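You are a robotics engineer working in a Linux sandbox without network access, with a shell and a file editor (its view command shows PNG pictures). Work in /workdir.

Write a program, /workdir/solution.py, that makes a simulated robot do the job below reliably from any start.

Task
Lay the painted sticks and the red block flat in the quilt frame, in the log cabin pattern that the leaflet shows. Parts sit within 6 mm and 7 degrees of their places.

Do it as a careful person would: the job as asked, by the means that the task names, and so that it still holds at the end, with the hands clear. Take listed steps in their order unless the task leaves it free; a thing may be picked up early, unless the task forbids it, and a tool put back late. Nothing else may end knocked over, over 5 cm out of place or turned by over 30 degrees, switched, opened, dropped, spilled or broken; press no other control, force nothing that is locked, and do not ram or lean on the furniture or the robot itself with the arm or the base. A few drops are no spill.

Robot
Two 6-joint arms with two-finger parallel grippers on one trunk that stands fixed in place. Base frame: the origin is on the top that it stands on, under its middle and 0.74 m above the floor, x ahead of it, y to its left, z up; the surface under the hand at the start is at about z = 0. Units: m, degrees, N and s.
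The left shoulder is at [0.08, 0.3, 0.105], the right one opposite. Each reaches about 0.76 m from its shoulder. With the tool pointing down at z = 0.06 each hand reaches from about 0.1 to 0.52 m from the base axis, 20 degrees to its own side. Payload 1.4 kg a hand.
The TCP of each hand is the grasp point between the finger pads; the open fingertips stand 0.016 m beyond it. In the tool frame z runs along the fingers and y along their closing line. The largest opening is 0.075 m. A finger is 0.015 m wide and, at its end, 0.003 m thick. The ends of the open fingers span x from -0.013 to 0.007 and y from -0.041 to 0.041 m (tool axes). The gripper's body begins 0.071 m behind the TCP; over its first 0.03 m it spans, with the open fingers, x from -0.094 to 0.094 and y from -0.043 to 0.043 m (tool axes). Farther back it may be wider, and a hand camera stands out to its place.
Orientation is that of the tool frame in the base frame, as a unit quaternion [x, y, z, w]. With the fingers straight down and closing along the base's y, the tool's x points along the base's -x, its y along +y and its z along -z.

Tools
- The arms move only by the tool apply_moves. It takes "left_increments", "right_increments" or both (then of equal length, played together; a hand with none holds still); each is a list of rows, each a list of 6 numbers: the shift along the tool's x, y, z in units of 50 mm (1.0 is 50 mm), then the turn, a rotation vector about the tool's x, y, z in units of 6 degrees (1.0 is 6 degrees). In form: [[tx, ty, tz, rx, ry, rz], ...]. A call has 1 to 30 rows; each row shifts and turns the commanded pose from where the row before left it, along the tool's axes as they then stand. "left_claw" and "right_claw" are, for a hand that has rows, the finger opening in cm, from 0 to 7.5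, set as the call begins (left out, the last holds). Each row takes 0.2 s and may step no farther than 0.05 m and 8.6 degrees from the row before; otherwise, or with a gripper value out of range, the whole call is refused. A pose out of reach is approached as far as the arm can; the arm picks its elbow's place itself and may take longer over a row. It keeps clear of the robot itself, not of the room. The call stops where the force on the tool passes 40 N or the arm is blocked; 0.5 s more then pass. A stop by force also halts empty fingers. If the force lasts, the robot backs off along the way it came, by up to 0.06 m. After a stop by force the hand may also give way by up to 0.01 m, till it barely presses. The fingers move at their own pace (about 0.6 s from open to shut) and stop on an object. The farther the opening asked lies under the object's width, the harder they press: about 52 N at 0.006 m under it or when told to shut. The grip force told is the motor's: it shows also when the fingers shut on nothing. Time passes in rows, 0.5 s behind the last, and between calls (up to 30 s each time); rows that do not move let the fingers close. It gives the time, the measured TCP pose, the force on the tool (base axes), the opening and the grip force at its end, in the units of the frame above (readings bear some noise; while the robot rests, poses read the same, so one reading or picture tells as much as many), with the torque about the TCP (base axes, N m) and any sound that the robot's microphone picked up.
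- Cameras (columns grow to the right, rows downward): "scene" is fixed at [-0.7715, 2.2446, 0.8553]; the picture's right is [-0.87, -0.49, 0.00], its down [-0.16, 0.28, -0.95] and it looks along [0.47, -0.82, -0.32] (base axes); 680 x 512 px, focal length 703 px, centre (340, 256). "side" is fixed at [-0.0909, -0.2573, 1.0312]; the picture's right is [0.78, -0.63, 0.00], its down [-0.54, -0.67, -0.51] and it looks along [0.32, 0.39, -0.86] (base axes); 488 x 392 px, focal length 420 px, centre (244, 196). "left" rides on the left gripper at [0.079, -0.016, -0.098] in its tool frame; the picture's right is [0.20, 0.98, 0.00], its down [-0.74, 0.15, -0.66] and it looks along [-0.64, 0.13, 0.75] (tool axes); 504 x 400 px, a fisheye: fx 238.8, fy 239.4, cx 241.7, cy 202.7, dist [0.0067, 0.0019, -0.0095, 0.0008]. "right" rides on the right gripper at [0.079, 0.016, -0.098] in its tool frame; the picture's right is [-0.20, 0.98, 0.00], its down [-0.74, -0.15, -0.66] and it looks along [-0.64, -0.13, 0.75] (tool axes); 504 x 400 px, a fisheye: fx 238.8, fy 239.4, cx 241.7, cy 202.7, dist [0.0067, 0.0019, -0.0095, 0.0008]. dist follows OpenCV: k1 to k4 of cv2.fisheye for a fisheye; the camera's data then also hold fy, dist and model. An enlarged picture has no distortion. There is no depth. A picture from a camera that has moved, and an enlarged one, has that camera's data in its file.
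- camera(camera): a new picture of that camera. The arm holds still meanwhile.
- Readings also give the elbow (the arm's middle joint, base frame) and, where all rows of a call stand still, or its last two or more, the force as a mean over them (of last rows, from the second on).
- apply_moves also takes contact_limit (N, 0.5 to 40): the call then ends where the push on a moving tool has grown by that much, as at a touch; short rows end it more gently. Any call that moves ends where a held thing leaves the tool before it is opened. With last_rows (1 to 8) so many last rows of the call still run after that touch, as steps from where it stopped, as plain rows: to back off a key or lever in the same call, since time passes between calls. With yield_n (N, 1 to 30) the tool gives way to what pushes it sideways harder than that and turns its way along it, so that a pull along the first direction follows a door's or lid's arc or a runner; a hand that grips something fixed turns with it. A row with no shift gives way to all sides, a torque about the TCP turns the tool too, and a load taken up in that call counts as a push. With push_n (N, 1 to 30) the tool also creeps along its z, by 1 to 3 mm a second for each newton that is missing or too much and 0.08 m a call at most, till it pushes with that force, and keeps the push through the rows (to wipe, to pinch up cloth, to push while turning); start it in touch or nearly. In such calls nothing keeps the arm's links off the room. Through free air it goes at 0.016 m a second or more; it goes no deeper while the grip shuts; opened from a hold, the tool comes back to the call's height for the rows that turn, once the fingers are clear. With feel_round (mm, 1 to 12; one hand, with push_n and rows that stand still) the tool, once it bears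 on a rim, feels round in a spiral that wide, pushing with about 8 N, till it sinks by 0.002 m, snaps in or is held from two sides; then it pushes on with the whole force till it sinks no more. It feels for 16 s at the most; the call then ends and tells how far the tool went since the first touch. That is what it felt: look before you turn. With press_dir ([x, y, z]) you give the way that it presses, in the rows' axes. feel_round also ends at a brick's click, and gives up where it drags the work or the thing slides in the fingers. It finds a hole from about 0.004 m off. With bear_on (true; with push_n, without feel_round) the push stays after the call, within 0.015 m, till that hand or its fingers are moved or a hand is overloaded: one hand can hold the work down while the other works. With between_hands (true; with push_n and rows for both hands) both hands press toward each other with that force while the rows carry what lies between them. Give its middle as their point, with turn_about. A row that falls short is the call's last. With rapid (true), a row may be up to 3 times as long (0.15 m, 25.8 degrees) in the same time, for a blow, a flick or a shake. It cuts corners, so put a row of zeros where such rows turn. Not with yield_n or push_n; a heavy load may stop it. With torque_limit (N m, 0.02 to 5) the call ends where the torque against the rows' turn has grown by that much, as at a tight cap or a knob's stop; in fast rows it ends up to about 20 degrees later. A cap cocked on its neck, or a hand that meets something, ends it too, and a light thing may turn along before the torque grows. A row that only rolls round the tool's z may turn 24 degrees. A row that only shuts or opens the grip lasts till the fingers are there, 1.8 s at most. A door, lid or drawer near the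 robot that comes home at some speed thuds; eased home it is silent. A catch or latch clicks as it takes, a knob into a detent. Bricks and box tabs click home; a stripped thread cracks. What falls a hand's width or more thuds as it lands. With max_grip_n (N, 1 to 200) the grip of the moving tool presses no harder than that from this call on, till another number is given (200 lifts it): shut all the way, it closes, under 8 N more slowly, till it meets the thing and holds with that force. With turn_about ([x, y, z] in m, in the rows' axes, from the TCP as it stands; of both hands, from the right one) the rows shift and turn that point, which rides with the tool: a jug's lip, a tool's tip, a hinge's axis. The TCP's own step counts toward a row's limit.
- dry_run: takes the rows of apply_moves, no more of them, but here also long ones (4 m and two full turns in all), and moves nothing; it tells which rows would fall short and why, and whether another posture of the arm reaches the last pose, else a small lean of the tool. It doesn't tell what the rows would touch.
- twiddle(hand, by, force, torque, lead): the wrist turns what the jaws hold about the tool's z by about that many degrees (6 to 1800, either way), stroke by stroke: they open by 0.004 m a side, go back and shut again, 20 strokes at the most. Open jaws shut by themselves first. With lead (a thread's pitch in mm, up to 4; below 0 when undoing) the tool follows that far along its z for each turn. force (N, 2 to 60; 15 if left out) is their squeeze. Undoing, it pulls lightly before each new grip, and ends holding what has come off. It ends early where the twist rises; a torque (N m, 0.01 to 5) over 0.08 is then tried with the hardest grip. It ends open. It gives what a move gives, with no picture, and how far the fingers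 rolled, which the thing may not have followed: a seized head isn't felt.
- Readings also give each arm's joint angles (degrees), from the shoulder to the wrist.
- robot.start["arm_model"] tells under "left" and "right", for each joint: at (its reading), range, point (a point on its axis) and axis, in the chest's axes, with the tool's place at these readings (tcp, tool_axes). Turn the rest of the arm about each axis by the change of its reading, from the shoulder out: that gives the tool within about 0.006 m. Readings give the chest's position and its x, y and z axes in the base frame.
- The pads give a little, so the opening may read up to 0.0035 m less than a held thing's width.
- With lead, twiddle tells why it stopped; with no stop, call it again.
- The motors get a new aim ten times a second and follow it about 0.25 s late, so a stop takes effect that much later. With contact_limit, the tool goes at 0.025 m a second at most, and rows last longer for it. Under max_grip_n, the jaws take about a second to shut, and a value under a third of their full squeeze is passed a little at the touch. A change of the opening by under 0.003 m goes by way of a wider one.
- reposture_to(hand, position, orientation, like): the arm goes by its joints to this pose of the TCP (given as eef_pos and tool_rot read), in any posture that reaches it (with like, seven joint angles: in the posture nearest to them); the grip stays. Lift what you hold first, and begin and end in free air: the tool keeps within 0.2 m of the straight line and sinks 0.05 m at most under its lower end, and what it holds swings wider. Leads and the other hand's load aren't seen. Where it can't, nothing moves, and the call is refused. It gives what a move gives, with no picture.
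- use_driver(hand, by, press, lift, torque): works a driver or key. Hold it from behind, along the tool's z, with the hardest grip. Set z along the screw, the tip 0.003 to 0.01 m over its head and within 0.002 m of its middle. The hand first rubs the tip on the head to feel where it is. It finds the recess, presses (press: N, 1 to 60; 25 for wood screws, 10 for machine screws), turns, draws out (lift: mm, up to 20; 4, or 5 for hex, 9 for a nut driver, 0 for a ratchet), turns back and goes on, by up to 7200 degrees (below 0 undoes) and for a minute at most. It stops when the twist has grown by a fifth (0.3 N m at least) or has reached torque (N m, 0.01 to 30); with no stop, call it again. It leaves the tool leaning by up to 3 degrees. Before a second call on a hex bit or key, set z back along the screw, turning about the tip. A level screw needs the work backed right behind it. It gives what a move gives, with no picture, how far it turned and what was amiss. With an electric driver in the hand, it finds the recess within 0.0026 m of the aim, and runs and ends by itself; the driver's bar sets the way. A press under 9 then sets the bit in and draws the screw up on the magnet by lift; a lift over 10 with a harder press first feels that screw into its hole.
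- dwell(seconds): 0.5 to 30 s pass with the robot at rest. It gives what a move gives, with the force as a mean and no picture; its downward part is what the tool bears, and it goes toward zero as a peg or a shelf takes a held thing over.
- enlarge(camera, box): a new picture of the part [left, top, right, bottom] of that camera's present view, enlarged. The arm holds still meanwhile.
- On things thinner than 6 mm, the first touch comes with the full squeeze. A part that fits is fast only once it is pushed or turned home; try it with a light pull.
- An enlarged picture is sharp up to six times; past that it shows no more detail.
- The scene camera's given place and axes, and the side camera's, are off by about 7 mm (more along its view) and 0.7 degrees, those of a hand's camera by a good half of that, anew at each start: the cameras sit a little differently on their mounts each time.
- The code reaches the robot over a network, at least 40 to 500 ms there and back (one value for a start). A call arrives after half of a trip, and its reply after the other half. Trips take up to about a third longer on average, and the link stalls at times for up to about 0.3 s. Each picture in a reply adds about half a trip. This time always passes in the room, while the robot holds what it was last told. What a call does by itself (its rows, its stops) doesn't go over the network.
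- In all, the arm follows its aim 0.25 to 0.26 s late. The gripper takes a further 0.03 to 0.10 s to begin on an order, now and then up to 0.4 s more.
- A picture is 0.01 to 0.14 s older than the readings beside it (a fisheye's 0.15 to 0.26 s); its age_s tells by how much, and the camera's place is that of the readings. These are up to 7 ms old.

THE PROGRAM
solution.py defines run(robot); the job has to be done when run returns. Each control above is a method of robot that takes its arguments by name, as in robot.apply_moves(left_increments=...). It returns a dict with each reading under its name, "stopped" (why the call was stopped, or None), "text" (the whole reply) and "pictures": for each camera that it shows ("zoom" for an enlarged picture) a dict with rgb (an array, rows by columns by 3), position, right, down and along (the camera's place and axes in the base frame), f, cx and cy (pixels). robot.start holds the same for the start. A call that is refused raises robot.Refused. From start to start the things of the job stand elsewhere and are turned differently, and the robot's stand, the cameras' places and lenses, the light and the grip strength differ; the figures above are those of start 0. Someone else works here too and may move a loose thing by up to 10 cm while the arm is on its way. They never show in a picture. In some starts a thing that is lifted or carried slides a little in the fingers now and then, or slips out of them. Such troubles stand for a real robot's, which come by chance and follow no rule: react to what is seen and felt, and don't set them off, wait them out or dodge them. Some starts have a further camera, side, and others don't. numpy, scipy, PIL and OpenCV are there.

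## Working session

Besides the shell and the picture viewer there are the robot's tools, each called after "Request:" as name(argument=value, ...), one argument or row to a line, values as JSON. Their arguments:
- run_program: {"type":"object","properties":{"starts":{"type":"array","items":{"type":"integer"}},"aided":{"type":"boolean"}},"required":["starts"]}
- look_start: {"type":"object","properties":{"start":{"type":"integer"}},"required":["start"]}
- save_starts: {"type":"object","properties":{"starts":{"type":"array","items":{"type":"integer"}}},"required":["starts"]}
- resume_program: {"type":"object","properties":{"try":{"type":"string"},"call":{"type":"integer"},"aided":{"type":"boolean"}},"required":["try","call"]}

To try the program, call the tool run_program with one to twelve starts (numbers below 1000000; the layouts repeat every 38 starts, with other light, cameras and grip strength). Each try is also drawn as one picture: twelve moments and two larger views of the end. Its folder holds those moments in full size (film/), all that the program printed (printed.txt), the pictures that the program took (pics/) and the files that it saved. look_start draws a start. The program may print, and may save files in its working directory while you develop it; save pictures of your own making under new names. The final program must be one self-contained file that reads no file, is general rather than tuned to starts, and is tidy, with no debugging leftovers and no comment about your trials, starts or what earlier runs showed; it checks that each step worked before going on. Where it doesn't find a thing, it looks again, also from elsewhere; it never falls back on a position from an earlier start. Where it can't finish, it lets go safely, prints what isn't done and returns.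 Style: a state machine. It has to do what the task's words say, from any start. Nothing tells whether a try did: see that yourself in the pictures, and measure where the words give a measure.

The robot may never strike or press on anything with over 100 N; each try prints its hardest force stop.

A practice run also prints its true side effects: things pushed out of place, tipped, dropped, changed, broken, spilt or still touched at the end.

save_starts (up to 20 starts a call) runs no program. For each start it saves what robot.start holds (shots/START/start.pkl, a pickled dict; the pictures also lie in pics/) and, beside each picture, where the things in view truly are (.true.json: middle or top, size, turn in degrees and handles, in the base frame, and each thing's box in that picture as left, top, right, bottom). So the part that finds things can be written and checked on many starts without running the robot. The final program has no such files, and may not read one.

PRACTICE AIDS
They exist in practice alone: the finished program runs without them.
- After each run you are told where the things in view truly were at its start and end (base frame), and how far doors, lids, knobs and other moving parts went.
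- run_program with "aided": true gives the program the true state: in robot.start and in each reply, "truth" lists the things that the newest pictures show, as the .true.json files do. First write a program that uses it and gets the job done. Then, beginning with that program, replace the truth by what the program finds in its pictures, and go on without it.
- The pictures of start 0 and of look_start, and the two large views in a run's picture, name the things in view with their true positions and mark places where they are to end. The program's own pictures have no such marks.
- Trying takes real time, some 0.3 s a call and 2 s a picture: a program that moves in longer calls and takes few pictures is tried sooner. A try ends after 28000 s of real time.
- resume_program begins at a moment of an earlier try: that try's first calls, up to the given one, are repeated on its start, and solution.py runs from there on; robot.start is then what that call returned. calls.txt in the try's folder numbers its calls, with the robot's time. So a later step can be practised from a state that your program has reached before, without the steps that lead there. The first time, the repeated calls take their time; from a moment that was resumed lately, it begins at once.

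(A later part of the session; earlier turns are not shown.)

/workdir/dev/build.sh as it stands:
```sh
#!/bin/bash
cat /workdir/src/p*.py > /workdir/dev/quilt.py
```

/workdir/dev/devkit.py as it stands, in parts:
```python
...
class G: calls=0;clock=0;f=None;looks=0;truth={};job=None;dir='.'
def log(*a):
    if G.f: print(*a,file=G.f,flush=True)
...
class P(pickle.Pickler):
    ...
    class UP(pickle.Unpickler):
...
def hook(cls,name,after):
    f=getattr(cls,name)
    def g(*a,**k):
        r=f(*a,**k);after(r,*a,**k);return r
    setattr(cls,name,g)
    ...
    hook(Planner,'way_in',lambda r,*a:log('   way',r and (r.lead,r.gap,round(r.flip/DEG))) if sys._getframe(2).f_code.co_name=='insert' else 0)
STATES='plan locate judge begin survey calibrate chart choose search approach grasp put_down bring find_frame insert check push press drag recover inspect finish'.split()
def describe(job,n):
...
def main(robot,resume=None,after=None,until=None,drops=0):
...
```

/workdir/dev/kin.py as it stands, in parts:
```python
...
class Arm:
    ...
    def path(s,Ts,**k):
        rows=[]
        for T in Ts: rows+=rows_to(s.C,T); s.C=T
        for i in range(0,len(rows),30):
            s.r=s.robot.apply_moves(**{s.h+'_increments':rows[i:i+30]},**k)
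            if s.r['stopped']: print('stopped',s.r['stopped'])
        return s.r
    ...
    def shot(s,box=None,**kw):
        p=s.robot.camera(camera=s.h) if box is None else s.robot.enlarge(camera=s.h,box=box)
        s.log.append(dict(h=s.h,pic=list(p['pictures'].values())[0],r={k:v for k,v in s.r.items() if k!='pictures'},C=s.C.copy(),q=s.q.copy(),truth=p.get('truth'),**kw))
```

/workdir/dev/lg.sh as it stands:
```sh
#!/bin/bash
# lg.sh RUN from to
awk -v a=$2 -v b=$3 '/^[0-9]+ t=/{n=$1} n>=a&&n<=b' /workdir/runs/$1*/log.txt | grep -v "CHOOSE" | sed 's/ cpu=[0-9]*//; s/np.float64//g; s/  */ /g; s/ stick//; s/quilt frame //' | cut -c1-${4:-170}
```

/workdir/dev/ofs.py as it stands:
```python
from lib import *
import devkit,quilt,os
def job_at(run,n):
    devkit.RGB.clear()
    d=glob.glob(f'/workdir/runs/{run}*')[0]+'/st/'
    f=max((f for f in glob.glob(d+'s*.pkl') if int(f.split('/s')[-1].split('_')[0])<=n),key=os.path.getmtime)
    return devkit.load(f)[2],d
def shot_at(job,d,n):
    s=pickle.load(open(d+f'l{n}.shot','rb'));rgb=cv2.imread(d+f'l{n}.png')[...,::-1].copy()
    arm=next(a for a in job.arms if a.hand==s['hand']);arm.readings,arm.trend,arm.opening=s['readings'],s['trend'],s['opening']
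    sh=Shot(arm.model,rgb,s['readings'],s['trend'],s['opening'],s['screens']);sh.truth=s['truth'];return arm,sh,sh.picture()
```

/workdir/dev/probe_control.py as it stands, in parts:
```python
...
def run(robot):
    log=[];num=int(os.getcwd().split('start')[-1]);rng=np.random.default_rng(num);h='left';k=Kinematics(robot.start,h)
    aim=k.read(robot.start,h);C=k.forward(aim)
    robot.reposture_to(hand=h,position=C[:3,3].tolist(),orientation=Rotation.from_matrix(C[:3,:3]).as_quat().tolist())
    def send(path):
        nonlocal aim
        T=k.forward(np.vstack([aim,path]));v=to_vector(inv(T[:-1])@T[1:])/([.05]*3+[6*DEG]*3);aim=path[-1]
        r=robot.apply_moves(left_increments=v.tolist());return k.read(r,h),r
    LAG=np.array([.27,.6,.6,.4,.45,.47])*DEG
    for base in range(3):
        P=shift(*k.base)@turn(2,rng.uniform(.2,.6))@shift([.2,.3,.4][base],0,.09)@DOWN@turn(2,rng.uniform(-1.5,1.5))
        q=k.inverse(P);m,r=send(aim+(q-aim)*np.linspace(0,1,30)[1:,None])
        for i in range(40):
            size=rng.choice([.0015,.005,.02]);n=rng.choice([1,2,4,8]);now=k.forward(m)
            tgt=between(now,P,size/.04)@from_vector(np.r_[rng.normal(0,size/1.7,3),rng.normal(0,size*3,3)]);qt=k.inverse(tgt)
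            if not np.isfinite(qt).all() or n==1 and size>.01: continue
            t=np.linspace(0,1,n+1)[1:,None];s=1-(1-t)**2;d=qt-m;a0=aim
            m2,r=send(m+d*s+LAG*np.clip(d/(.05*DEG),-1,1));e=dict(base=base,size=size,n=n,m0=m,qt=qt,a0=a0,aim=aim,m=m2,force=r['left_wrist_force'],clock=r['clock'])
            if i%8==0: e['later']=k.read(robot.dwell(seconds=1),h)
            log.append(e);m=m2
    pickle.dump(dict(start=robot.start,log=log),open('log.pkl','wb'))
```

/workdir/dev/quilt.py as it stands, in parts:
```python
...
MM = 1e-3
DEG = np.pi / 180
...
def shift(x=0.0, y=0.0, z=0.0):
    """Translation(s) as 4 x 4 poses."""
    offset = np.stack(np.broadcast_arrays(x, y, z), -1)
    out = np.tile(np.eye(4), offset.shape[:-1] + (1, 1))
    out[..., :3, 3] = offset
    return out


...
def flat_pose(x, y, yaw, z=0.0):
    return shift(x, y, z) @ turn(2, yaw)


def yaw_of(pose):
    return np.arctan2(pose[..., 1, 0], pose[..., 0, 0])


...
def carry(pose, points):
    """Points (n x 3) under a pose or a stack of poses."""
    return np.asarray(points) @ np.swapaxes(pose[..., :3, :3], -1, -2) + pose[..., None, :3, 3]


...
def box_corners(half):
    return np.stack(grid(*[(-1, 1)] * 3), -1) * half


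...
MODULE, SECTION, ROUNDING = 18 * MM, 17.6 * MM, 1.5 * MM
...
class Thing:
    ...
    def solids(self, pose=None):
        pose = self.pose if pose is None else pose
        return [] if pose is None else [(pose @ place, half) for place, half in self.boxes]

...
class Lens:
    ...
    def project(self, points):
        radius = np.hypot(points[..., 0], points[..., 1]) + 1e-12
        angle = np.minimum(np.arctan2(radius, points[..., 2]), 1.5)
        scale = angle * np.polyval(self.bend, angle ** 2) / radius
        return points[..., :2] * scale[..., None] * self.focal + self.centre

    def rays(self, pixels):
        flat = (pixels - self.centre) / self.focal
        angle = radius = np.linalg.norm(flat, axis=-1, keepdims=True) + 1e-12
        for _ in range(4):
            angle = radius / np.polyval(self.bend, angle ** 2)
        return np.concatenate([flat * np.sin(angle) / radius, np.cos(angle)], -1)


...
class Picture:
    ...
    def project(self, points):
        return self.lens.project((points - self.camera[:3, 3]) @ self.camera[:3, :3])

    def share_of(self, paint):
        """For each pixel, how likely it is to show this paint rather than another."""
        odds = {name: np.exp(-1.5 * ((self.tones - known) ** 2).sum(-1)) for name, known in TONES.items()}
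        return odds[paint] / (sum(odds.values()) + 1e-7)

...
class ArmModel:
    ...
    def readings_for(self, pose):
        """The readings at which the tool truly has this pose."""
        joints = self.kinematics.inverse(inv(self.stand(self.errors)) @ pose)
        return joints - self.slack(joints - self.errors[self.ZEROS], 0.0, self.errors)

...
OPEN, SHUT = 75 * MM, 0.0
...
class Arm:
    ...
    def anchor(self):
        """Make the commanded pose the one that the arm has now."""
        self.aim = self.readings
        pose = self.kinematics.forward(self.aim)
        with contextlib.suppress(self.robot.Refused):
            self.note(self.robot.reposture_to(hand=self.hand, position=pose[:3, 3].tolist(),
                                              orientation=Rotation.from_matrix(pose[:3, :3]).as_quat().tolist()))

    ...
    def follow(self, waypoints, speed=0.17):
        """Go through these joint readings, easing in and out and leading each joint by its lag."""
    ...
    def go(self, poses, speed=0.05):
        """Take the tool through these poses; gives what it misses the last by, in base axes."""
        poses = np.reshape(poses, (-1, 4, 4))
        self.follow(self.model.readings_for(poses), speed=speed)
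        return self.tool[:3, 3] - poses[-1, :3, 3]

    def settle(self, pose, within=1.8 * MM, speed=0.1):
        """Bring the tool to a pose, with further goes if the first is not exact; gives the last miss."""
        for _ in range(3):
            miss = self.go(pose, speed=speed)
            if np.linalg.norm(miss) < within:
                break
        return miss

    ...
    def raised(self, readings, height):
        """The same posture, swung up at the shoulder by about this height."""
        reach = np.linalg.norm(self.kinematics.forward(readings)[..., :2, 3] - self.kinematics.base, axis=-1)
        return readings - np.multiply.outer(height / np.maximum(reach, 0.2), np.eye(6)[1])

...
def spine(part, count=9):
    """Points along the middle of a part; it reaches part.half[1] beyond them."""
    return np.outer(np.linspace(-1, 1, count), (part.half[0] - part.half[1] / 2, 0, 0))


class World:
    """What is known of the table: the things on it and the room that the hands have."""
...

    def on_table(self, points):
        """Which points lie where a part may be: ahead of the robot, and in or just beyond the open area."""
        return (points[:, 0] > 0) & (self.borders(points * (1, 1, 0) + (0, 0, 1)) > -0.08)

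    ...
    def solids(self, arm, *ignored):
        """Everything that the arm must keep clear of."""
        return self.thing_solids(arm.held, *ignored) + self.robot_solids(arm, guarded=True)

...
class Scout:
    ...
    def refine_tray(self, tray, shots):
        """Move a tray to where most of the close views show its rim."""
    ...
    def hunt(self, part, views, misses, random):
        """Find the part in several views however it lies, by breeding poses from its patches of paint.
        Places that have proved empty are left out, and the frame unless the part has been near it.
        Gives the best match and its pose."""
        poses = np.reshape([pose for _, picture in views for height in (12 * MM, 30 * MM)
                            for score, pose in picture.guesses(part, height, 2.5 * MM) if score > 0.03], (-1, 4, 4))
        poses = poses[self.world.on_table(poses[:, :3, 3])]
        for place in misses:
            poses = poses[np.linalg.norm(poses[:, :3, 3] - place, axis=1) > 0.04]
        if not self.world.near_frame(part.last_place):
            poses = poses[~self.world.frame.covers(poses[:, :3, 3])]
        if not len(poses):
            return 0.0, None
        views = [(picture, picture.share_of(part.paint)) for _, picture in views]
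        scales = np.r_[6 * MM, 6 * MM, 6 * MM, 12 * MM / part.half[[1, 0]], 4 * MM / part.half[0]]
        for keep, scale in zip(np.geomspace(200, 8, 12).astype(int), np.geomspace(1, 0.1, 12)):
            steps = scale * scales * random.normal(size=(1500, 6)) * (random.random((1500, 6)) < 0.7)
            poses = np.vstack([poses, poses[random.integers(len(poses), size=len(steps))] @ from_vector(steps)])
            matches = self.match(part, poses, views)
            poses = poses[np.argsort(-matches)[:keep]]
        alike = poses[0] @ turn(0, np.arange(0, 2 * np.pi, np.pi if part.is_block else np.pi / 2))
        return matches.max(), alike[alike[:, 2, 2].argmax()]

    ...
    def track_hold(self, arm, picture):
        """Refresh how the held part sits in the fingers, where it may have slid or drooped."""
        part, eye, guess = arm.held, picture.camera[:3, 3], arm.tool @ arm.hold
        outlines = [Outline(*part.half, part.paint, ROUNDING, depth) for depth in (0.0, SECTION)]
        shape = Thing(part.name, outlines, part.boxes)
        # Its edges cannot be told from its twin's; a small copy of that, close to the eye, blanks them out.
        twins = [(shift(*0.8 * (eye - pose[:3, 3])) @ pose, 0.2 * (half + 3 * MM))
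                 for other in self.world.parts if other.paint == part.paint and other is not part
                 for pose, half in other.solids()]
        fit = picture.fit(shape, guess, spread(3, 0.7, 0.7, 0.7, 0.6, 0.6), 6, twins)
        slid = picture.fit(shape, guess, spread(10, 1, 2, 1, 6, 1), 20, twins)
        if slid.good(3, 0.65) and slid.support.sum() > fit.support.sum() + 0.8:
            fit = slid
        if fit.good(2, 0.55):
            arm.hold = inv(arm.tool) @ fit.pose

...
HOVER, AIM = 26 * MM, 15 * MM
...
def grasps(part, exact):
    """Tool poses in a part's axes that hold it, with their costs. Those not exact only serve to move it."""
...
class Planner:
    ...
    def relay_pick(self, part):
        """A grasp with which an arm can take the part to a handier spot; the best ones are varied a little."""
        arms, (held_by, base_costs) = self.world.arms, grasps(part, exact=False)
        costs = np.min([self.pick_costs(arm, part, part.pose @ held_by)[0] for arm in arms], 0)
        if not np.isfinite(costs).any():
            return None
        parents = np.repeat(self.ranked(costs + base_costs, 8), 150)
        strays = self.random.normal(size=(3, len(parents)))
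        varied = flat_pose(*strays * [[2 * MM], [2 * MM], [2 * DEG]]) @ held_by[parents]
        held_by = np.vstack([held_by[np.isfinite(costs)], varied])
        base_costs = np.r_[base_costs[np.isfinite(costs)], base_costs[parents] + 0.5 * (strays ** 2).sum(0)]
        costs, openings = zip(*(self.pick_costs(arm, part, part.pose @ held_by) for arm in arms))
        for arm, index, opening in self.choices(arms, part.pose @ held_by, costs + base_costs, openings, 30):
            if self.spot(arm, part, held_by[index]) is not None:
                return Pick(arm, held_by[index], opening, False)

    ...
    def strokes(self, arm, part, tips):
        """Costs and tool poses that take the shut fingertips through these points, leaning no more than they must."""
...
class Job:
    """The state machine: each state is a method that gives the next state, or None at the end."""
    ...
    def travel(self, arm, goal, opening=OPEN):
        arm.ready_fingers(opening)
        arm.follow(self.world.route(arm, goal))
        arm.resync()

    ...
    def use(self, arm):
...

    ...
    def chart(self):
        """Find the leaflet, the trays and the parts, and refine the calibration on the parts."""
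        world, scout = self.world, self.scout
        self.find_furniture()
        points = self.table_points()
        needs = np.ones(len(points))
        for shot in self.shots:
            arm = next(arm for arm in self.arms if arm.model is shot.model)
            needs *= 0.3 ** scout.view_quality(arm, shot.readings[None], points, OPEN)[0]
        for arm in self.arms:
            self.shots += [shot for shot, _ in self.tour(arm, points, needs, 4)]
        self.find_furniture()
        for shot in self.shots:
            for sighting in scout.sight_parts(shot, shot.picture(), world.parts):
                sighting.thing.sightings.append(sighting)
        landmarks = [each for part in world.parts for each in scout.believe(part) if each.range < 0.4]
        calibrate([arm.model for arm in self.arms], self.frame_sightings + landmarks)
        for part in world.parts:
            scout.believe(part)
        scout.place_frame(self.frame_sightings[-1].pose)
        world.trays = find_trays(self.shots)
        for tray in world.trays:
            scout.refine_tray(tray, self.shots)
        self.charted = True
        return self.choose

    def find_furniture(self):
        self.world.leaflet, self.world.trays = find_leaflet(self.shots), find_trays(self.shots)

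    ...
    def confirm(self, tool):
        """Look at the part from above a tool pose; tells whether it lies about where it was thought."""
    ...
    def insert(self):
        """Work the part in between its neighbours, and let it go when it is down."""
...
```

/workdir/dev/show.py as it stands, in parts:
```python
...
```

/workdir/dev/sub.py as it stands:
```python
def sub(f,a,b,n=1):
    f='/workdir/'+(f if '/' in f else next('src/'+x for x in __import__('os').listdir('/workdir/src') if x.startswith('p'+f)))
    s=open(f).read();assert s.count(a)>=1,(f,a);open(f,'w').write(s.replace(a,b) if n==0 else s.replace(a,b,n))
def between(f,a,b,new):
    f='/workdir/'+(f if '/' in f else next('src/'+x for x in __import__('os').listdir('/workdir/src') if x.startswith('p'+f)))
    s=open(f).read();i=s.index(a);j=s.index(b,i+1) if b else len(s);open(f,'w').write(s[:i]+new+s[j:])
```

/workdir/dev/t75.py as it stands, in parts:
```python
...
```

```bash
cd /workdir/dev; cat > e4.py <<'E'
from sub import *
sub('75','''        views = [(picture, picture.share_of(part.paint)) for _, picture in views]
''','''        views = [(picture, picture.share_of(part.paint)) for _, picture in views]
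        for twin, place in self.world.twins(part):
            skin = carry(place, (spine(twin)[:, None] + box_corners(np.full(3, twin.half[1] + 2 * MM))).reshape(-1, 3))
            for picture, paint in views:
                cv2.fillConvexPoly(paint, cv2.convexHull(picture.project(skin).astype(np.int32)), np.nan)
''')
sub('70','''    def on_table(self, points):''','''    def twins(self, part):
        """The other parts of the same paint whose places are known, each with its pose."""
        return [(other, self.frame.pose @ other.slot if other in self.laid else other.pose) for other in self.parts
                if other.paint == part.paint and other is not part and other.pose is not None]

    def on_table(self, points):''')
sub('90','''            scout.refine_tray(tray, self.shots)
''','''            scout.refine_tray(tray, self.shots)
        for part in [part for part in world.parts if part.pose is None]:
            match, pose = scout.hunt(part, [(shot, shot.picture()) for shot in self.shots], [], self.planner.random)
            if match > 0.2:
                part.last_place = pose[:3, 3]
''')
E
python e4.py; ./build.sh; timeout 570 python t75.py
```

```text
028_start61 long white stick 0.68 [291. 515.] [0.3, 0.518, 0.014] 31s
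028_start64 short white stick 0.38 [489. 142.] [0.037, 0.5, 0.009] 28s
028_start65 short white stick 0.59 [342. 573.] [0.348, 0.577, 0.014] 28s
30_start114 short beige stick 0.45 [512. 843.] [0.507, 0.845, 0.009] 26s
30_start114 short yellow stick 0.38 [637. 740.] [0.645, 0.752, 0.009] 21s
30_start114 red block 0.31 [654. 555.] [0.662, 0.561, 0.009] 23s
30_start152 short yellow stick 0.33 [636. 733.] [0.645, 0.752, 0.009] 22s
030_start74 short white stick 0.68 [286. 530.] [0.29, 0.535, 0.014] 29s
030_start78 long yellow stick 0.61 [347. 753.] [0.347, 0.756, 0.009] 25s
030_start88 long pink stick 0.56 [664. 688.] [0.668, 0.711, 0.009] 23s
030_start94 long beige stick 0.53 [590. 651.] [0.597, 0.656, 0.009] 28s
030_start98 long beige stick 0.51 [626. 581.] [0.63, 0.581, 0.009] 28s
```

```bash
cd /workdir/dev; cat > e5.py <<'E'
from sub import *
sub('75','''        twins = [(shift(*0.8 * (eye - pose[:3, 3])) @ pose, 0.2 * (half + 3 * MM))
                 for other in self.world.parts if other.paint == part.paint and other is not part
                 for pose, half in other.solids()]
''','''        twins = [(shift(*0.8 * (eye - pose[:3, 3])) @ pose, 0.2 * (twin.half + 3 * MM))
                 for twin, pose in self.world.twins(part)]
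''')
E
python e5.py; ./build.sh; cat > /workdir/solution.py <<'E'
import sys
sys.path.insert(0,'/workdir/dev')
import devkit
from devkit import *
def truth(robot,name):
    for c in ('left','scene'):
        robot.camera(camera=c)
        if name in G.truth: break
    t=G.truth[name];return t
def experiment(job,robot):
    job.run(job.begin)
    w,P,arm=job.world,job.planner,job.arms[0]
    for name,goal,deep in [('red block',(.5,.6),3),('red block',(.5,.6),8),('short yellow stick',(.5,.72),3),('short yellow stick',(.5,.72),8),('short beige stick',(.3,.82),5),('long pink stick',(.2,.4),5),('short pink stick',(.35,.52),5)]:
      try:
        part=job.part=next(p for p in w.parts if p.name==name);job.use(arm)
        t=truth(robot,name);part.pose=flat_pose(*t['centre'][:2],t['yaw']*DEG,t['centre'][2]);part.sightings=[]
        c=part.pose[:3,3];way=np.r_[np.array(goal)-c[:2],0];way/=np.linalg.norm(way)
        def plan(): 
            tips=part.pose[:3,3]+(0,0,SECTION/2+5*MM)+np.outer(np.linspace(0,.04,6),way)
            return min(P.strokes(arm,part,tips),key=lambda o:o[0])
        cost,tools=plan();job.confirm(tools[0]);cost,tools=plan()
        job.travel(arm,arm.raised(arm.model.readings_for(tools[0]),HOVER),SHUT)
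        arm.settle(tools[0],3*MM,.04)
        tools=shift(z=-(5+deep)*MM)@tools
        m0=arm.go(tools[0],speed=.02);f0=G.last['left_wrist_force'];m1=arm.go(tools[1:],speed=.02);f1=G.last['left_wrist_force']
        arm.follow(arm.raised(arm.readings,HOVER),speed=.06)
        u=truth(robot,name);part.pose=flat_pose(*u['centre'][:2],u['yaw']*DEG,u['centre'][2])
        print(name,deep,'cost %.1f'%cost,'z',tools[0][:3,2].round(2).tolist(),'y',tools[0][:3,1].round(2).tolist(),'miss',m0*1e3,m1*1e3,f0,f1,'way',way*40,'moved',(np.array(u['centre'])-t['centre'])*1e3,t['yaw'],u['yaw'],u['tilt'])
      except Exception as e: print(name,repr(e));arm.anchor()
def run(robot):
    devkit.main(robot,after=experiment,until=lambda job,n:n=='choose')
E
```

```text
(no output)
```

Request:
run_program(
  starts=[152,114],
  aided=true,
)

```text
start 152: the program ran to its end; ended at 425 s after 221 calls; force stops 0; side effects: none; picture: runs/031_start152/film.png
truly, at the start (base frame, m): quilt frame middle [0.278, 0.299, 0.01], turned 15.0 degrees; red block middle [0.662, 0.561, 0.009], turned -133.0 degrees; short yellow stick middle [0.645, 0.752, 0.009], turned 139.0 degrees; long yellow stick middle [0.462, 0.353, 0.009], turned 122.0 degrees; short teal stick middle [0.152, -0.077, 0.009], turned 176.0 degrees; long teal stick middle [0.494, 0.282, 0.009], turned 160.0 degrees; short pink stick middle [0.281, 0.514, 0.014], turned 106.0 degrees; long pink stick middle [0.114, 0.531, 0.009], turned 40.0 degrees; short purple stick middle [0.239, -0.082, 0.014], turned 33.0 degrees; long purple stick middle [0.367, -0.149, 0.009], turned -176.0 degrees; short beige stick middle [0.507, 0.845, 0.009], turned -14.0 degrees; long beige stick middle [0.441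, 0.529, 0.014], turned -33.0 degrees; short blue stick middle [0.122, 0.043, 0.009], turned -106.0 degrees; long blue stick middle [0.41, -0.07, 0.014], turned 0.0 degrees; short white stick middle [0.29, 0.685, 0.014], turned 0.0 degrees; long white stick middle [0.277, 0.619, 0.014], turned 175.0 degrees
truly, at the end (base frame, m): quilt frame middle [0.278, 0.299, 0.01], turned 15.0 degrees; red block middle [0.662, 0.561, 0.009], turned -132.0 degrees; short yellow stick middle [0.644, 0.752, 0.009], turned 139.0 degrees; long yellow stick middle [0.462, 0.353, 0.009], turned 122.0 degrees; short teal stick middle [0.152, -0.077, 0.009], turned 176.0 degrees; long teal stick middle [0.494, 0.282, 0.009], turned 160.0 degrees; short pink stick middle [0.297, 0.518, 0.014], turned 106.0 degrees; long pink stick middle [0.124, 0.522, 0.009], turned 36.0 degrees; short purple stick middle [0.239, -0.082, 0.014], turned 33.0 degrees; long purple stick middle [0.367, -0.149, 0.009], turned -176.0 degrees; short beige stick middle [0.505, 0.846, 0.009], turned -14.0 degrees; long beige stick middle [0.441, 0.529, 0.014], turned -33.0 degrees; short blue stick middle [0.122, 0.043, 0.009], turned -106.0 degrees; long blue stick middle [0.41, -0.07, 0.014], turned 0.0 degrees; short white stick middle [0.29, 0.685, 0.014], turned 0.0 degrees; long white stick middle [0.277, 0.619, 0.014], turned 175.0 degrees
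red block 3 cost 4.5 z [0.82, -0.12, -0.56] y [-0.47, 0.4, -0.78] miss [-0.   1.1  3.1] [ 1.2 -0.7  1.2] [-2.2, -1.3, 0.5] [8.3, 4.6, 0.5] way [-38.9   9.4   0. ] moved [0. 0. 0.] -133.0 -133.0 0
red block 8 cost 4.7 z [0.82, -0.14, -0.55] y [-0.49, 0.3, -0.82] miss [1.6 4.4 6.9] [ 0.9 -0.6  1.3] [-2.6, -0.9, 2.0] [7.9, 5.6, -1.0] way [-38.9   9.4   0. ] moved [0. 0. 0.] -133.0 -132.0 0
short yellow stick 3 cost 4.3 z [0.6, 0.58, -0.56] y [-0.32, -0.46, -0.83] miss [1.5 1.1 4.1] [2.4 0.8 2.7] [2.9, 2.2, 2.2] [-8.5, -6.9, -0.7] way [-39.1  -8.6   0. ] moved [0. 0. 0.] 139.0 139.0 0
short yellow stick 8 cost 4.4 z [0.74, 0.38, -0.55] y [0.52, 0.19, 0.83] miss [1.3 4.  7.5] [ 2.1 -0.4 -0.9] [4.3, 3.5, 0.9] [-8.0, -5.7, -0.5] way [-39.1  -8.6   0. ] moved [-1.  0.  0.] 139.0 139.0 0
short beige stick 5 cost 3.2 z [0.41, 0.56, -0.72] y [-0.18, -0.72, -0.67] miss [0.3 4.7 6.4] [ 1.3 -0.5 -2. ] [0.8, 0.5, 1.7] [-6.5, -9.5, 0.0] way [-39.7  -4.8   0. ] moved [-2.  1.  0.] -14.0 -14.0 0
long pink stick 5 cost 0.1 z [-0.0, 0.0, -1.0] y [-0.9, -0.44, 0.0] miss [1.  0.9 3.2] [1.6 4.7 2.3] [-0.7, -0.9, 5.9] [0.4, 1.4, 1.5] way [ 22.  -33.4   0. ] moved [10. -9.  0.] 40.0 36.0 0
short pink stick 5 cost 0.1 z [-0.0, 0.0, -1.0] y [-0.81, -0.58, 0.0] miss [-0.2  1.1  2.7] [-0.   1.1 -1.6] [2.1, 1.9, 5.0] [-3.3, -2.4, 0.1] way [39.8  3.5  0. ] moved [16.  4.  0.] 106.0 106.0 90

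start 114: the program ran to its end; ended at 399 s after 215 calls; force stops 0; side effects: none; picture: runs/031_start114/film.png
truly, at the start (base frame, m): quilt frame middle [0.278, 0.299, 0.01], turned 15.0 degrees; red block middle [0.662, 0.561, 0.009], turned -133.0 degrees; short yellow stick middle [0.645, 0.752, 0.009], turned 139.0 degrees; long yellow stick middle [0.462, 0.353, 0.009], turned 122.0 degrees; short teal stick middle [0.152, -0.077, 0.009], turned 176.0 degrees; long teal stick middle [0.494, 0.282, 0.009], turned 160.0 degrees; short pink stick middle [0.281, 0.514, 0.014], turned 106.0 degrees; long pink stick middle [0.114, 0.531, 0.009], turned 40.0 degrees; short purple stick middle [0.239, -0.082, 0.014], turned 33.0 degrees; long purple stick middle [0.367, -0.149, 0.009], turned -176.0 degrees; short beige stick middle [0.507, 0.845, 0.009], turned -14.0 degrees; long beige stick middle [0.441, 0.529, 0.014], turned -33.0 degrees; short blue stick middle [0.122, 0.043, 0.009], turned -106.0 degrees; long blue stick middle [0.41, -0.07, 0.014], turned 0.0 degrees; short white stick middle [0.29, 0.685, 0.014], turned 0.0 degrees; long white stick middle [0.277, 0.619, 0.014], turned 175.0 degrees
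truly, at the end (base frame, m): quilt frame middle [0.278, 0.299, 0.01], turned 15.0 degrees; red block middle [0.683, 0.656, 0.009], turned -131.0 degrees; short yellow stick middle [0.645, 0.752, 0.009], turned 139.0 degrees; long yellow stick middle [0.462, 0.353, 0.009], turned 122.0 degrees; short teal stick middle [0.152, -0.077, 0.009], turned 176.0 degrees; long teal stick middle [0.494, 0.282, 0.009], turned 160.0 degrees; short pink stick middle [0.281, 0.514, 0.014], turned 106.0 degrees; long pink stick middle [0.116, 0.53, 0.009], turned 39.0 degrees; short purple stick middle [0.239, -0.082, 0.014], turned 33.0 degrees; long purple stick middle [0.367, -0.149, 0.009], turned -176.0 degrees; short beige stick middle [0.503, 0.845, 0.009], turned -14.0 degrees; long beige stick middle [0.441, 0.529, 0.014], turned -33.0 degrees; short blue stick middle [0.122, 0.043, 0.009], turned -106.0 degrees; long blue stick middle [0.41, -0.07, 0.014], turned 0.0 degrees; short white stick middle [0.29, 0.685, 0.014], turned 0.0 degrees; long white stick middle [0.277, 0.619, 0.014], turned 175.0 degrees
red block 3 cost 4.5 z [0.82, -0.12, -0.55] y [-0.47, 0.39, -0.79] miss [-0.6  2.2  3.6] [-0.6 -1.1  0.5] [-3.6, -2.3, 1.7] [5.1, 3.9, -0.3] way [-38.9   9.4   0. ] moved [0. 1. 0.] -133.0 -132.0 0
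red block 8 cost 4.4 z [0.82, -0.12, -0.55] y [-0.53, 0.2, -0.83] miss [0.5 2.7 6.2] [ 0.7 -1.5 -0.3] [-3.2, -2.6, 1.5] [-7.2, -5.6, 1.1] way [-38.9   9.1   0. ] moved [21. 94.  0.] -132.0 -131.0 0
short yellow stick 3 cost 4.3 z [0.6, 0.58, -0.56] y [-0.3, -0.48, -0.82] miss [0.9 0.5 2.8] [2.8 1.5 4.2] [-4.6, -4.4, 2.4] [-2.4, -4.1, 1.0] way [-39.1  -8.6   0. ] moved [0. 0. 0.] 139.0 139.0 0
short yellow stick 8 cost 4.4 z [0.61, 0.56, -0.56] y [-0.3, -0.49, -0.82] miss [ 3.  -0.5  7.3] [ 0.4 -0.4  1. ] [-2.5, -2.8, 2.6] [-7.5, -7.8, -1.1] way [-39.1  -8.6   0. ] moved [0. 0. 0.] 139.0 139.0 0
short beige stick 5 cost 3.1 z [0.42, 0.55, -0.72] y [-0.19, -0.72, -0.67] miss [0.7 5.1 6.9] [ 0.8  0.1 -0.6] [2.2, 2.9, 1.1] [-2.9, -3.1, 0.2] way [-39.7  -4.8   0. ] moved [-4.  0.  0.] -14.0 -14.0 0
long pink stick 5 cost 0.1 z [0.0, -0.0, -1.0] y [-0.94, -0.33, -0.0] miss [-0.9  0.2  3.3] [-1.7 -0.2  0.5] [-1.3, 0.7, 4.9] [0.8, 3.4, 0.0] way [ 22.  -33.4   0. ] moved [ 2. -1.  0.] 40.0 39.0 0
short pink stick 5 cost 0.1 z [-0.01, 0.01, -1.0] y [-0.62, -0.79, -0.0] miss [-1.2  0.3  2.3] [-1.1 -0.5  0.5] [-2.4, -1.6, 1.8] [-4.5, -2.6, -1.0] way [39.8  3.5  0. ] moved [0. 0. 0.] 106.0 106.0 0
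```

```bash
cd /workdir; dev/lg.sh 031_start114 118 400 160 | sed -n 1,30p; python dev/show.py 1.5 030_152 1078 1086 1106 1111
```

```text
(no output)
```

View /workdir/v/a.png

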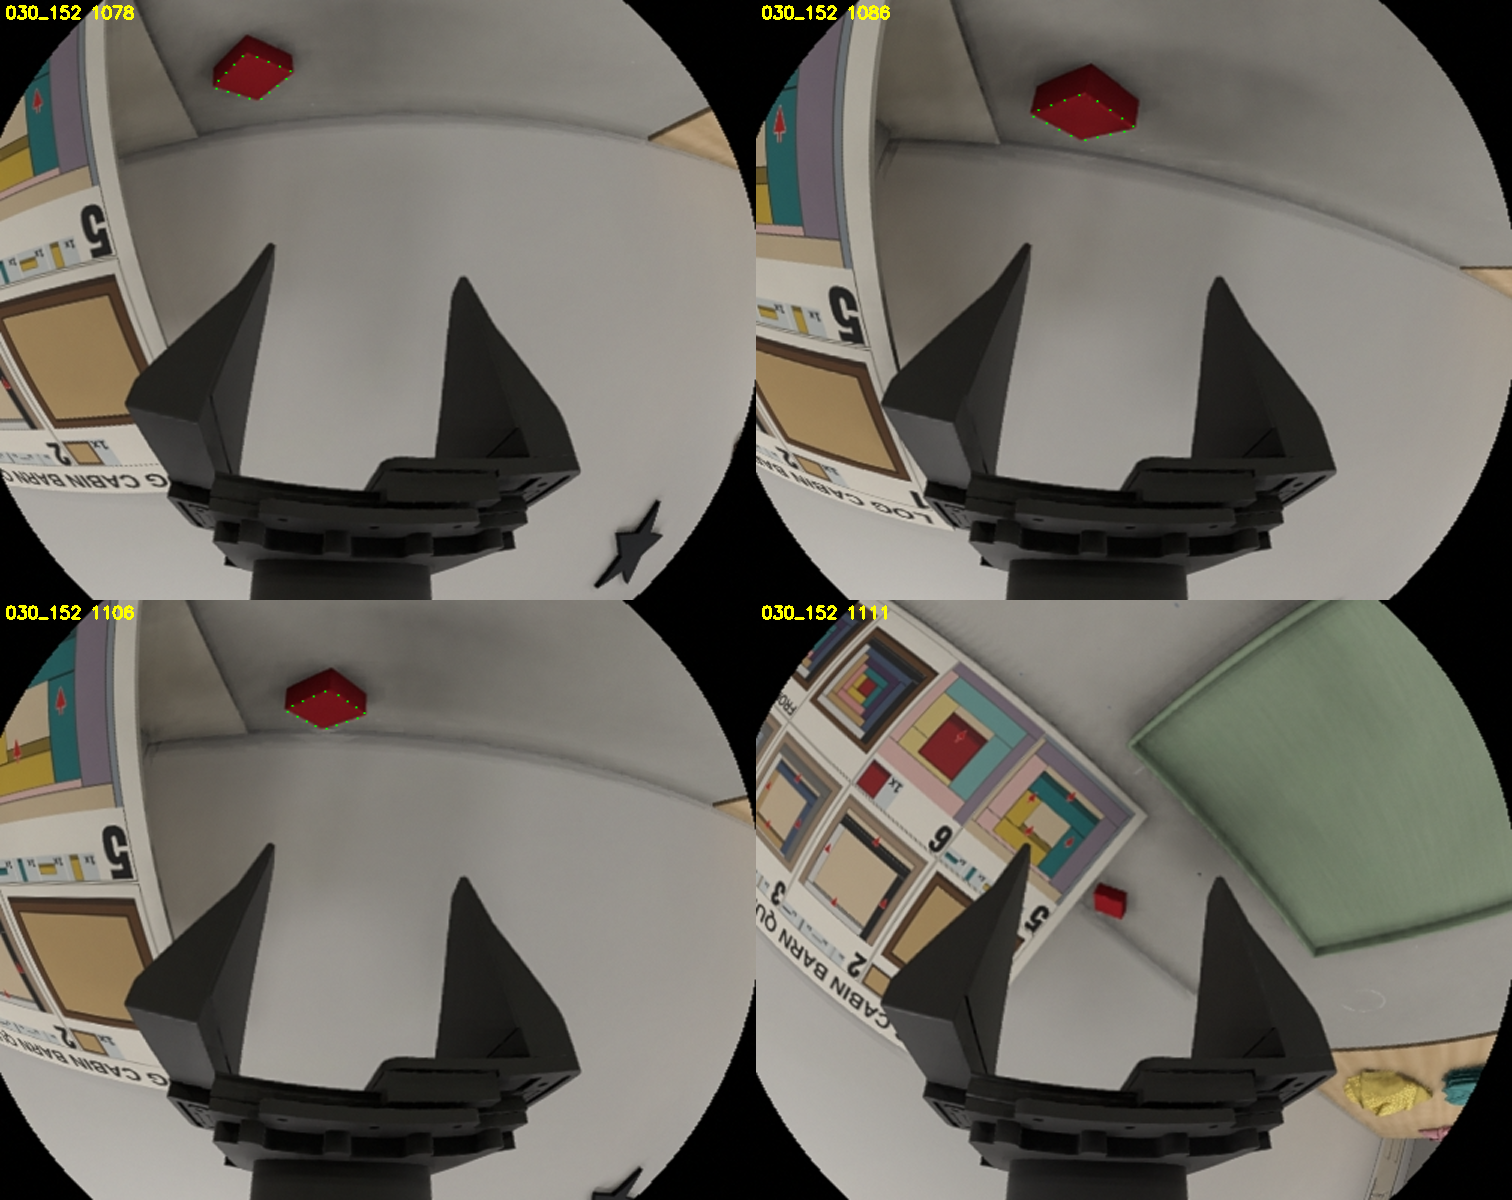

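```bash
cd /workdir/dev; sed -n '/go 1[2-9][0-9]/p' ../runs/031_start114/log.txt | head -14; grep -n "look" ../runs/031_start114/log.txt | sed -n 35,40p; cat > t76.py <<'E'
from ofs import *
np.set_printoptions(precision=1,suppress=True,linewidth=200)
job,d=job_at('030_start152',1086);w=job.world
print(w.leaflet.pose[:2,3]*1e3,yaw_of(w.leaflet.pose)/DEG)
def ray(n,u,v):
    arm,sh,pic=shot_at(job,d,n);return pic.camera[:3,3],pic.camera[:3,:3]@pic.lens.rays(np.array([(u+.5)/1.5-.5,(v+.5)/1.5-.5]))
def onz(n,u,v,z=0): o,r=ray(n,u,v);return (o+r*(z-o[2])/r[2])*1e3
print('gusset',onz(1086,945-756,2),onz(1086,1000-756,143),onz(1078,135,2),onz(1078,198,135),onz(1106,180,2),onz(1106,247,133))
print('wall',onz(1086,1200-756,163),onz(1078,400,115))
print('corner',onz(1111,1145-756,815-600),onz(1111,925-756,2))
B=w.leaflet.pose@LEAFLET_SLANT
def onb(n,u,v):
    o,r=ray(n,u,v);o=carry(inv(B),[o])[0];r=B[:3,:3].T@r;return (o-r*o[2]/r[2])*1e3
for a in[(1086,863-756,2),(1086,878-756,200),(1086,897-756,360),(1078,103,2),(1078,121,180),(1078,163,340),(1106,137,2),(1106,143,150),(1106,172,330),(1111,1145-756,215),(1111,1040-756,355)]: print(a,onb(*a))
E
python t76.py
```

```text
   go 130 settle miss [-1.3  2.1 -1.2] F [-4.1, -3.5, 0.9]
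   go 131 experiment miss [-0.6  2.2  3.6] F [-3.6, -2.3, 1.7]
   go 132 experiment miss [-0.6 -1.1  0.5] F [5.1, 3.9, -0.3]
   go 143 settle miss [-1.3  1.2 -1.1] F [-2.9, -1.3, 2.0]
   go 144 experiment miss [0.5 2.7 6.2] F [-3.2, -2.6, 1.5]
   go 145 experiment miss [ 0.7 -1.5 -0.3] F [-7.2, -5.6, 1.1]
   go 156 settle miss [-0.8 -0.1 -0.1] F [-5.5, -5.6, 0.7]
   go 157 experiment miss [0.9 0.5 2.8] F [-4.6, -4.4, 2.4]
   go 158 experiment miss [2.8 1.5 4.2] F [-2.4, -4.1, 1.0]
   go 169 settle miss [ 0.6 -2.3 -4.3] F [-7.1, -5.6, 0.5]
   go 170 settle miss [ 1.4 -1.9 -0.5] F [3.7, 4.1, 0.1]
   go 171 experiment miss [ 3.  -0.5  7.3] F [-2.5, -2.8, 2.6]
   go 172 experiment miss [ 0.4 -0.4  1. ] F [-7.5, -7.8, -1.1]
   go 184 settle miss [-1.9  1.7  1. ] F [-3.3, -4.2, 0.4]
49:   look 126 left tcp [647.5 564.9 151.9]
56:   look 139 left tcp [649.1 570.9 155.4]
63:   look 152 left tcp [629.9 757.3 153.9]
69:   look 165 left tcp [634.6 744.5 149.9]
76:   look 179 left tcp [459.8 873.8 158.6]
84:   look 193 left tcp [113.3 539.2 125. ]
[545.8 288.9] 0.0
gusset [604.9 501.1   0. ] [750.4 501.8  -0. ] [595.6 503.    0. ] [747.9 501.8   0. ] [602.2 496.9   0. ] [751.1 497.3   0. ]
wall [725.3 639.4   0. ] [751.2 676.1   0. ]
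corner [560.7 500.4  -0. ] [535.5 222.9   0. ]
(1086, 107, 2) [ 39.5 212.9   0. ]
(1086, 122, 200) [ 89.1 222.5   0. ]
(1086, 141, 360) [139.  221.9   0. ]
(1078, 103, 2) [ 40.  216.7   0. ]
(1078, 121, 180) [115.1 219.1   0. ]
(1078, 163, 340) [183.9 218.4   0. ]
(1106, 137, 2) [ 41.8 214.9   0. ]
(1106, 143, 150) [ 94.2 218.2   0. ]
(1106, 172, 330) [162.1 218.1   0. ]
(1111, 389, 215) [ 11.6 208.2   0. ]
(1111, 284, 355) [155.2 213.2   0. ]
```

```bash
cd /workdir; dev/lg.sh 027_start76 1335 1500 180 | grep -v "^ look\|fingers\|anchor\|RECOVER\|PLAN\|DEV" | head -30; grep "red block" runs/027_start76/log.txt | grep "DRAG\|APPR" | head -4 | cut -c1-150
```

```text
1335 t=2023 JUDGE short yellow 
 offset [-0.6 -0.5 -0.2 -0.1 0.9 0.8]
1335 t=2023 DRAG red block at [661.8 558.9 9.1] yaw 47
 TROUBLE no hand can get at it
1336 t=2030 DRAG red block at [661.8 558.9 9.1] yaw 47
 TROUBLE no hand can get at it
1337 t=2037 DRAG red block at [661.8 558.9 9.1] yaw 47
 TROUBLE no hand can get at it
1338 t=2044 LOCATE red block 
 hunt 0.64 (array([659.7, 557.4, 11.1]), 'yaw 37 tilt 12') (array([662., 561., 9.]), -133.0, 0)
1354 t=2068 JUDGE red block 
 offset [432.8 157.5 -10. -1.6 11.9 22.4]
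1354 t=2068 DRAG red block at [659.7 557.4 11.1] yaw 37
 tug left move [624.8 562.4 654.5 558.2] lean [48.4 51.4 51.4 51.4 57.8 61. ]
 go 1361 drag miss [-1.5 1.9 -2.4] F [-2.7, -1.1, 1.1]
 go 1362 drag miss [-0. 2.2 6.2] F [6.8, 5.5, -0.1]
1363 t=2101 LOCATE red block 
 hunt 0.59 (array([664.5, 556.9, 12.1]), 'yaw 43 tilt 17') (array([665., 561., 9.]), -133.0, 0)
1379 t=2122 JUDGE red block 
 offset [437.4 155.8 -9. -4.2 16.9 28.7]
1379 t=2122 DRAG red block at [664.5 556.9 12.1] yaw 43
 tug left move [644.3 537.9 666.1 558.4] lean [57. 59.9 59.9 62.9 62.9 62.9]
 go 1387 drag miss [-0.8 3.6 3. ] F [-2.6, -1.0, 1.3]
 go 1388 drag miss [ 1.4 -3.1 3.7] F [-7.2, -6.8, 0.5]
1389 t=2156 LOCATE red block 
 hunt 0.80 (array([666.8, 560.2, 10.5]), 'yaw 34 tilt 9') (array([669., 564., 9.]), -135.0, 0)
1406 t=2180 JUDGE red block 
 offset [440.5 158.4 -12.2 -0.2 0.1 20.1]
1406 t=2180 DRAG red block at [666.8 560.2 8.9] yaw 34
 TROUBLE no hand can get at it
1335 t=2023 cpu=239 DRAG red block at [661.8 558.9   9.1] yaw 47
1336 t=2030 cpu=244 DRAG red block at [661.8 558.9   9.1] yaw 47
1337 t=2037 cpu=251 DRAG red block at [661.8 558.9   9.1] yaw 47
1354 t=2068 cpu=263 DRAG red block at [659.7 557.4  11.1] yaw 37
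```

```bash
cd /workdir/dev; cat > e6.py <<'E'
from sub import *
sub('80','''        """A grasp with which an arm can take the part to a handier spot; the best ones are varied a little."""
        arms, (held_by, base_costs) = self.world.arms, grasps(part, exact=False)
''','''        """A grasp with which an arm can take the part to a handier spot; the best ones are varied a little.
        Those that are very skew may squeeze it away, and are a last resort."""
        arms, (held_by, base_costs) = self.world.arms, grasps(part, exact=False)
        held_by, base_costs = (each[base_costs < 15 + 2 * self.whim] for each in (held_by, base_costs))
''')
E
python e6.py; ./build.sh; cat > /workdir/solution.py <<'E'
import sys
sys.path.insert(0,'/workdir/dev')
import devkit
from devkit import *
ORDER=['red block','short yellow stick','short beige stick']
World.loose=lambda s:sorted([p for p in s.parts if p not in s.laid],key=lambda p:ORDER.index(p.name) if p.name in ORDER else 9)
def relay(self):
    return self.put_down
def done(r,job):
    print(job.part.name,'fetched after',job.rounds,'rounds');ORDER.remove(job.part.name)
Job.bring=relay
hook(Job,'put_down',done)
def tr(r,job):
    t=G.truth.get(job.part.name);log('   truth',t and (t['centre'],t['yaw'],t['tilt']))
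hook(Job,'drag',tr)
def until(job,n):
    if n=='choose' and job.rounds>9 and job.part.name in ORDER: print(job.part.name,'GIVEN UP');ORDER.remove(job.part.name)
    return not ORDER
def run(robot):
    devkit.main(robot,until=until)
E
```

```text
(no output)
```

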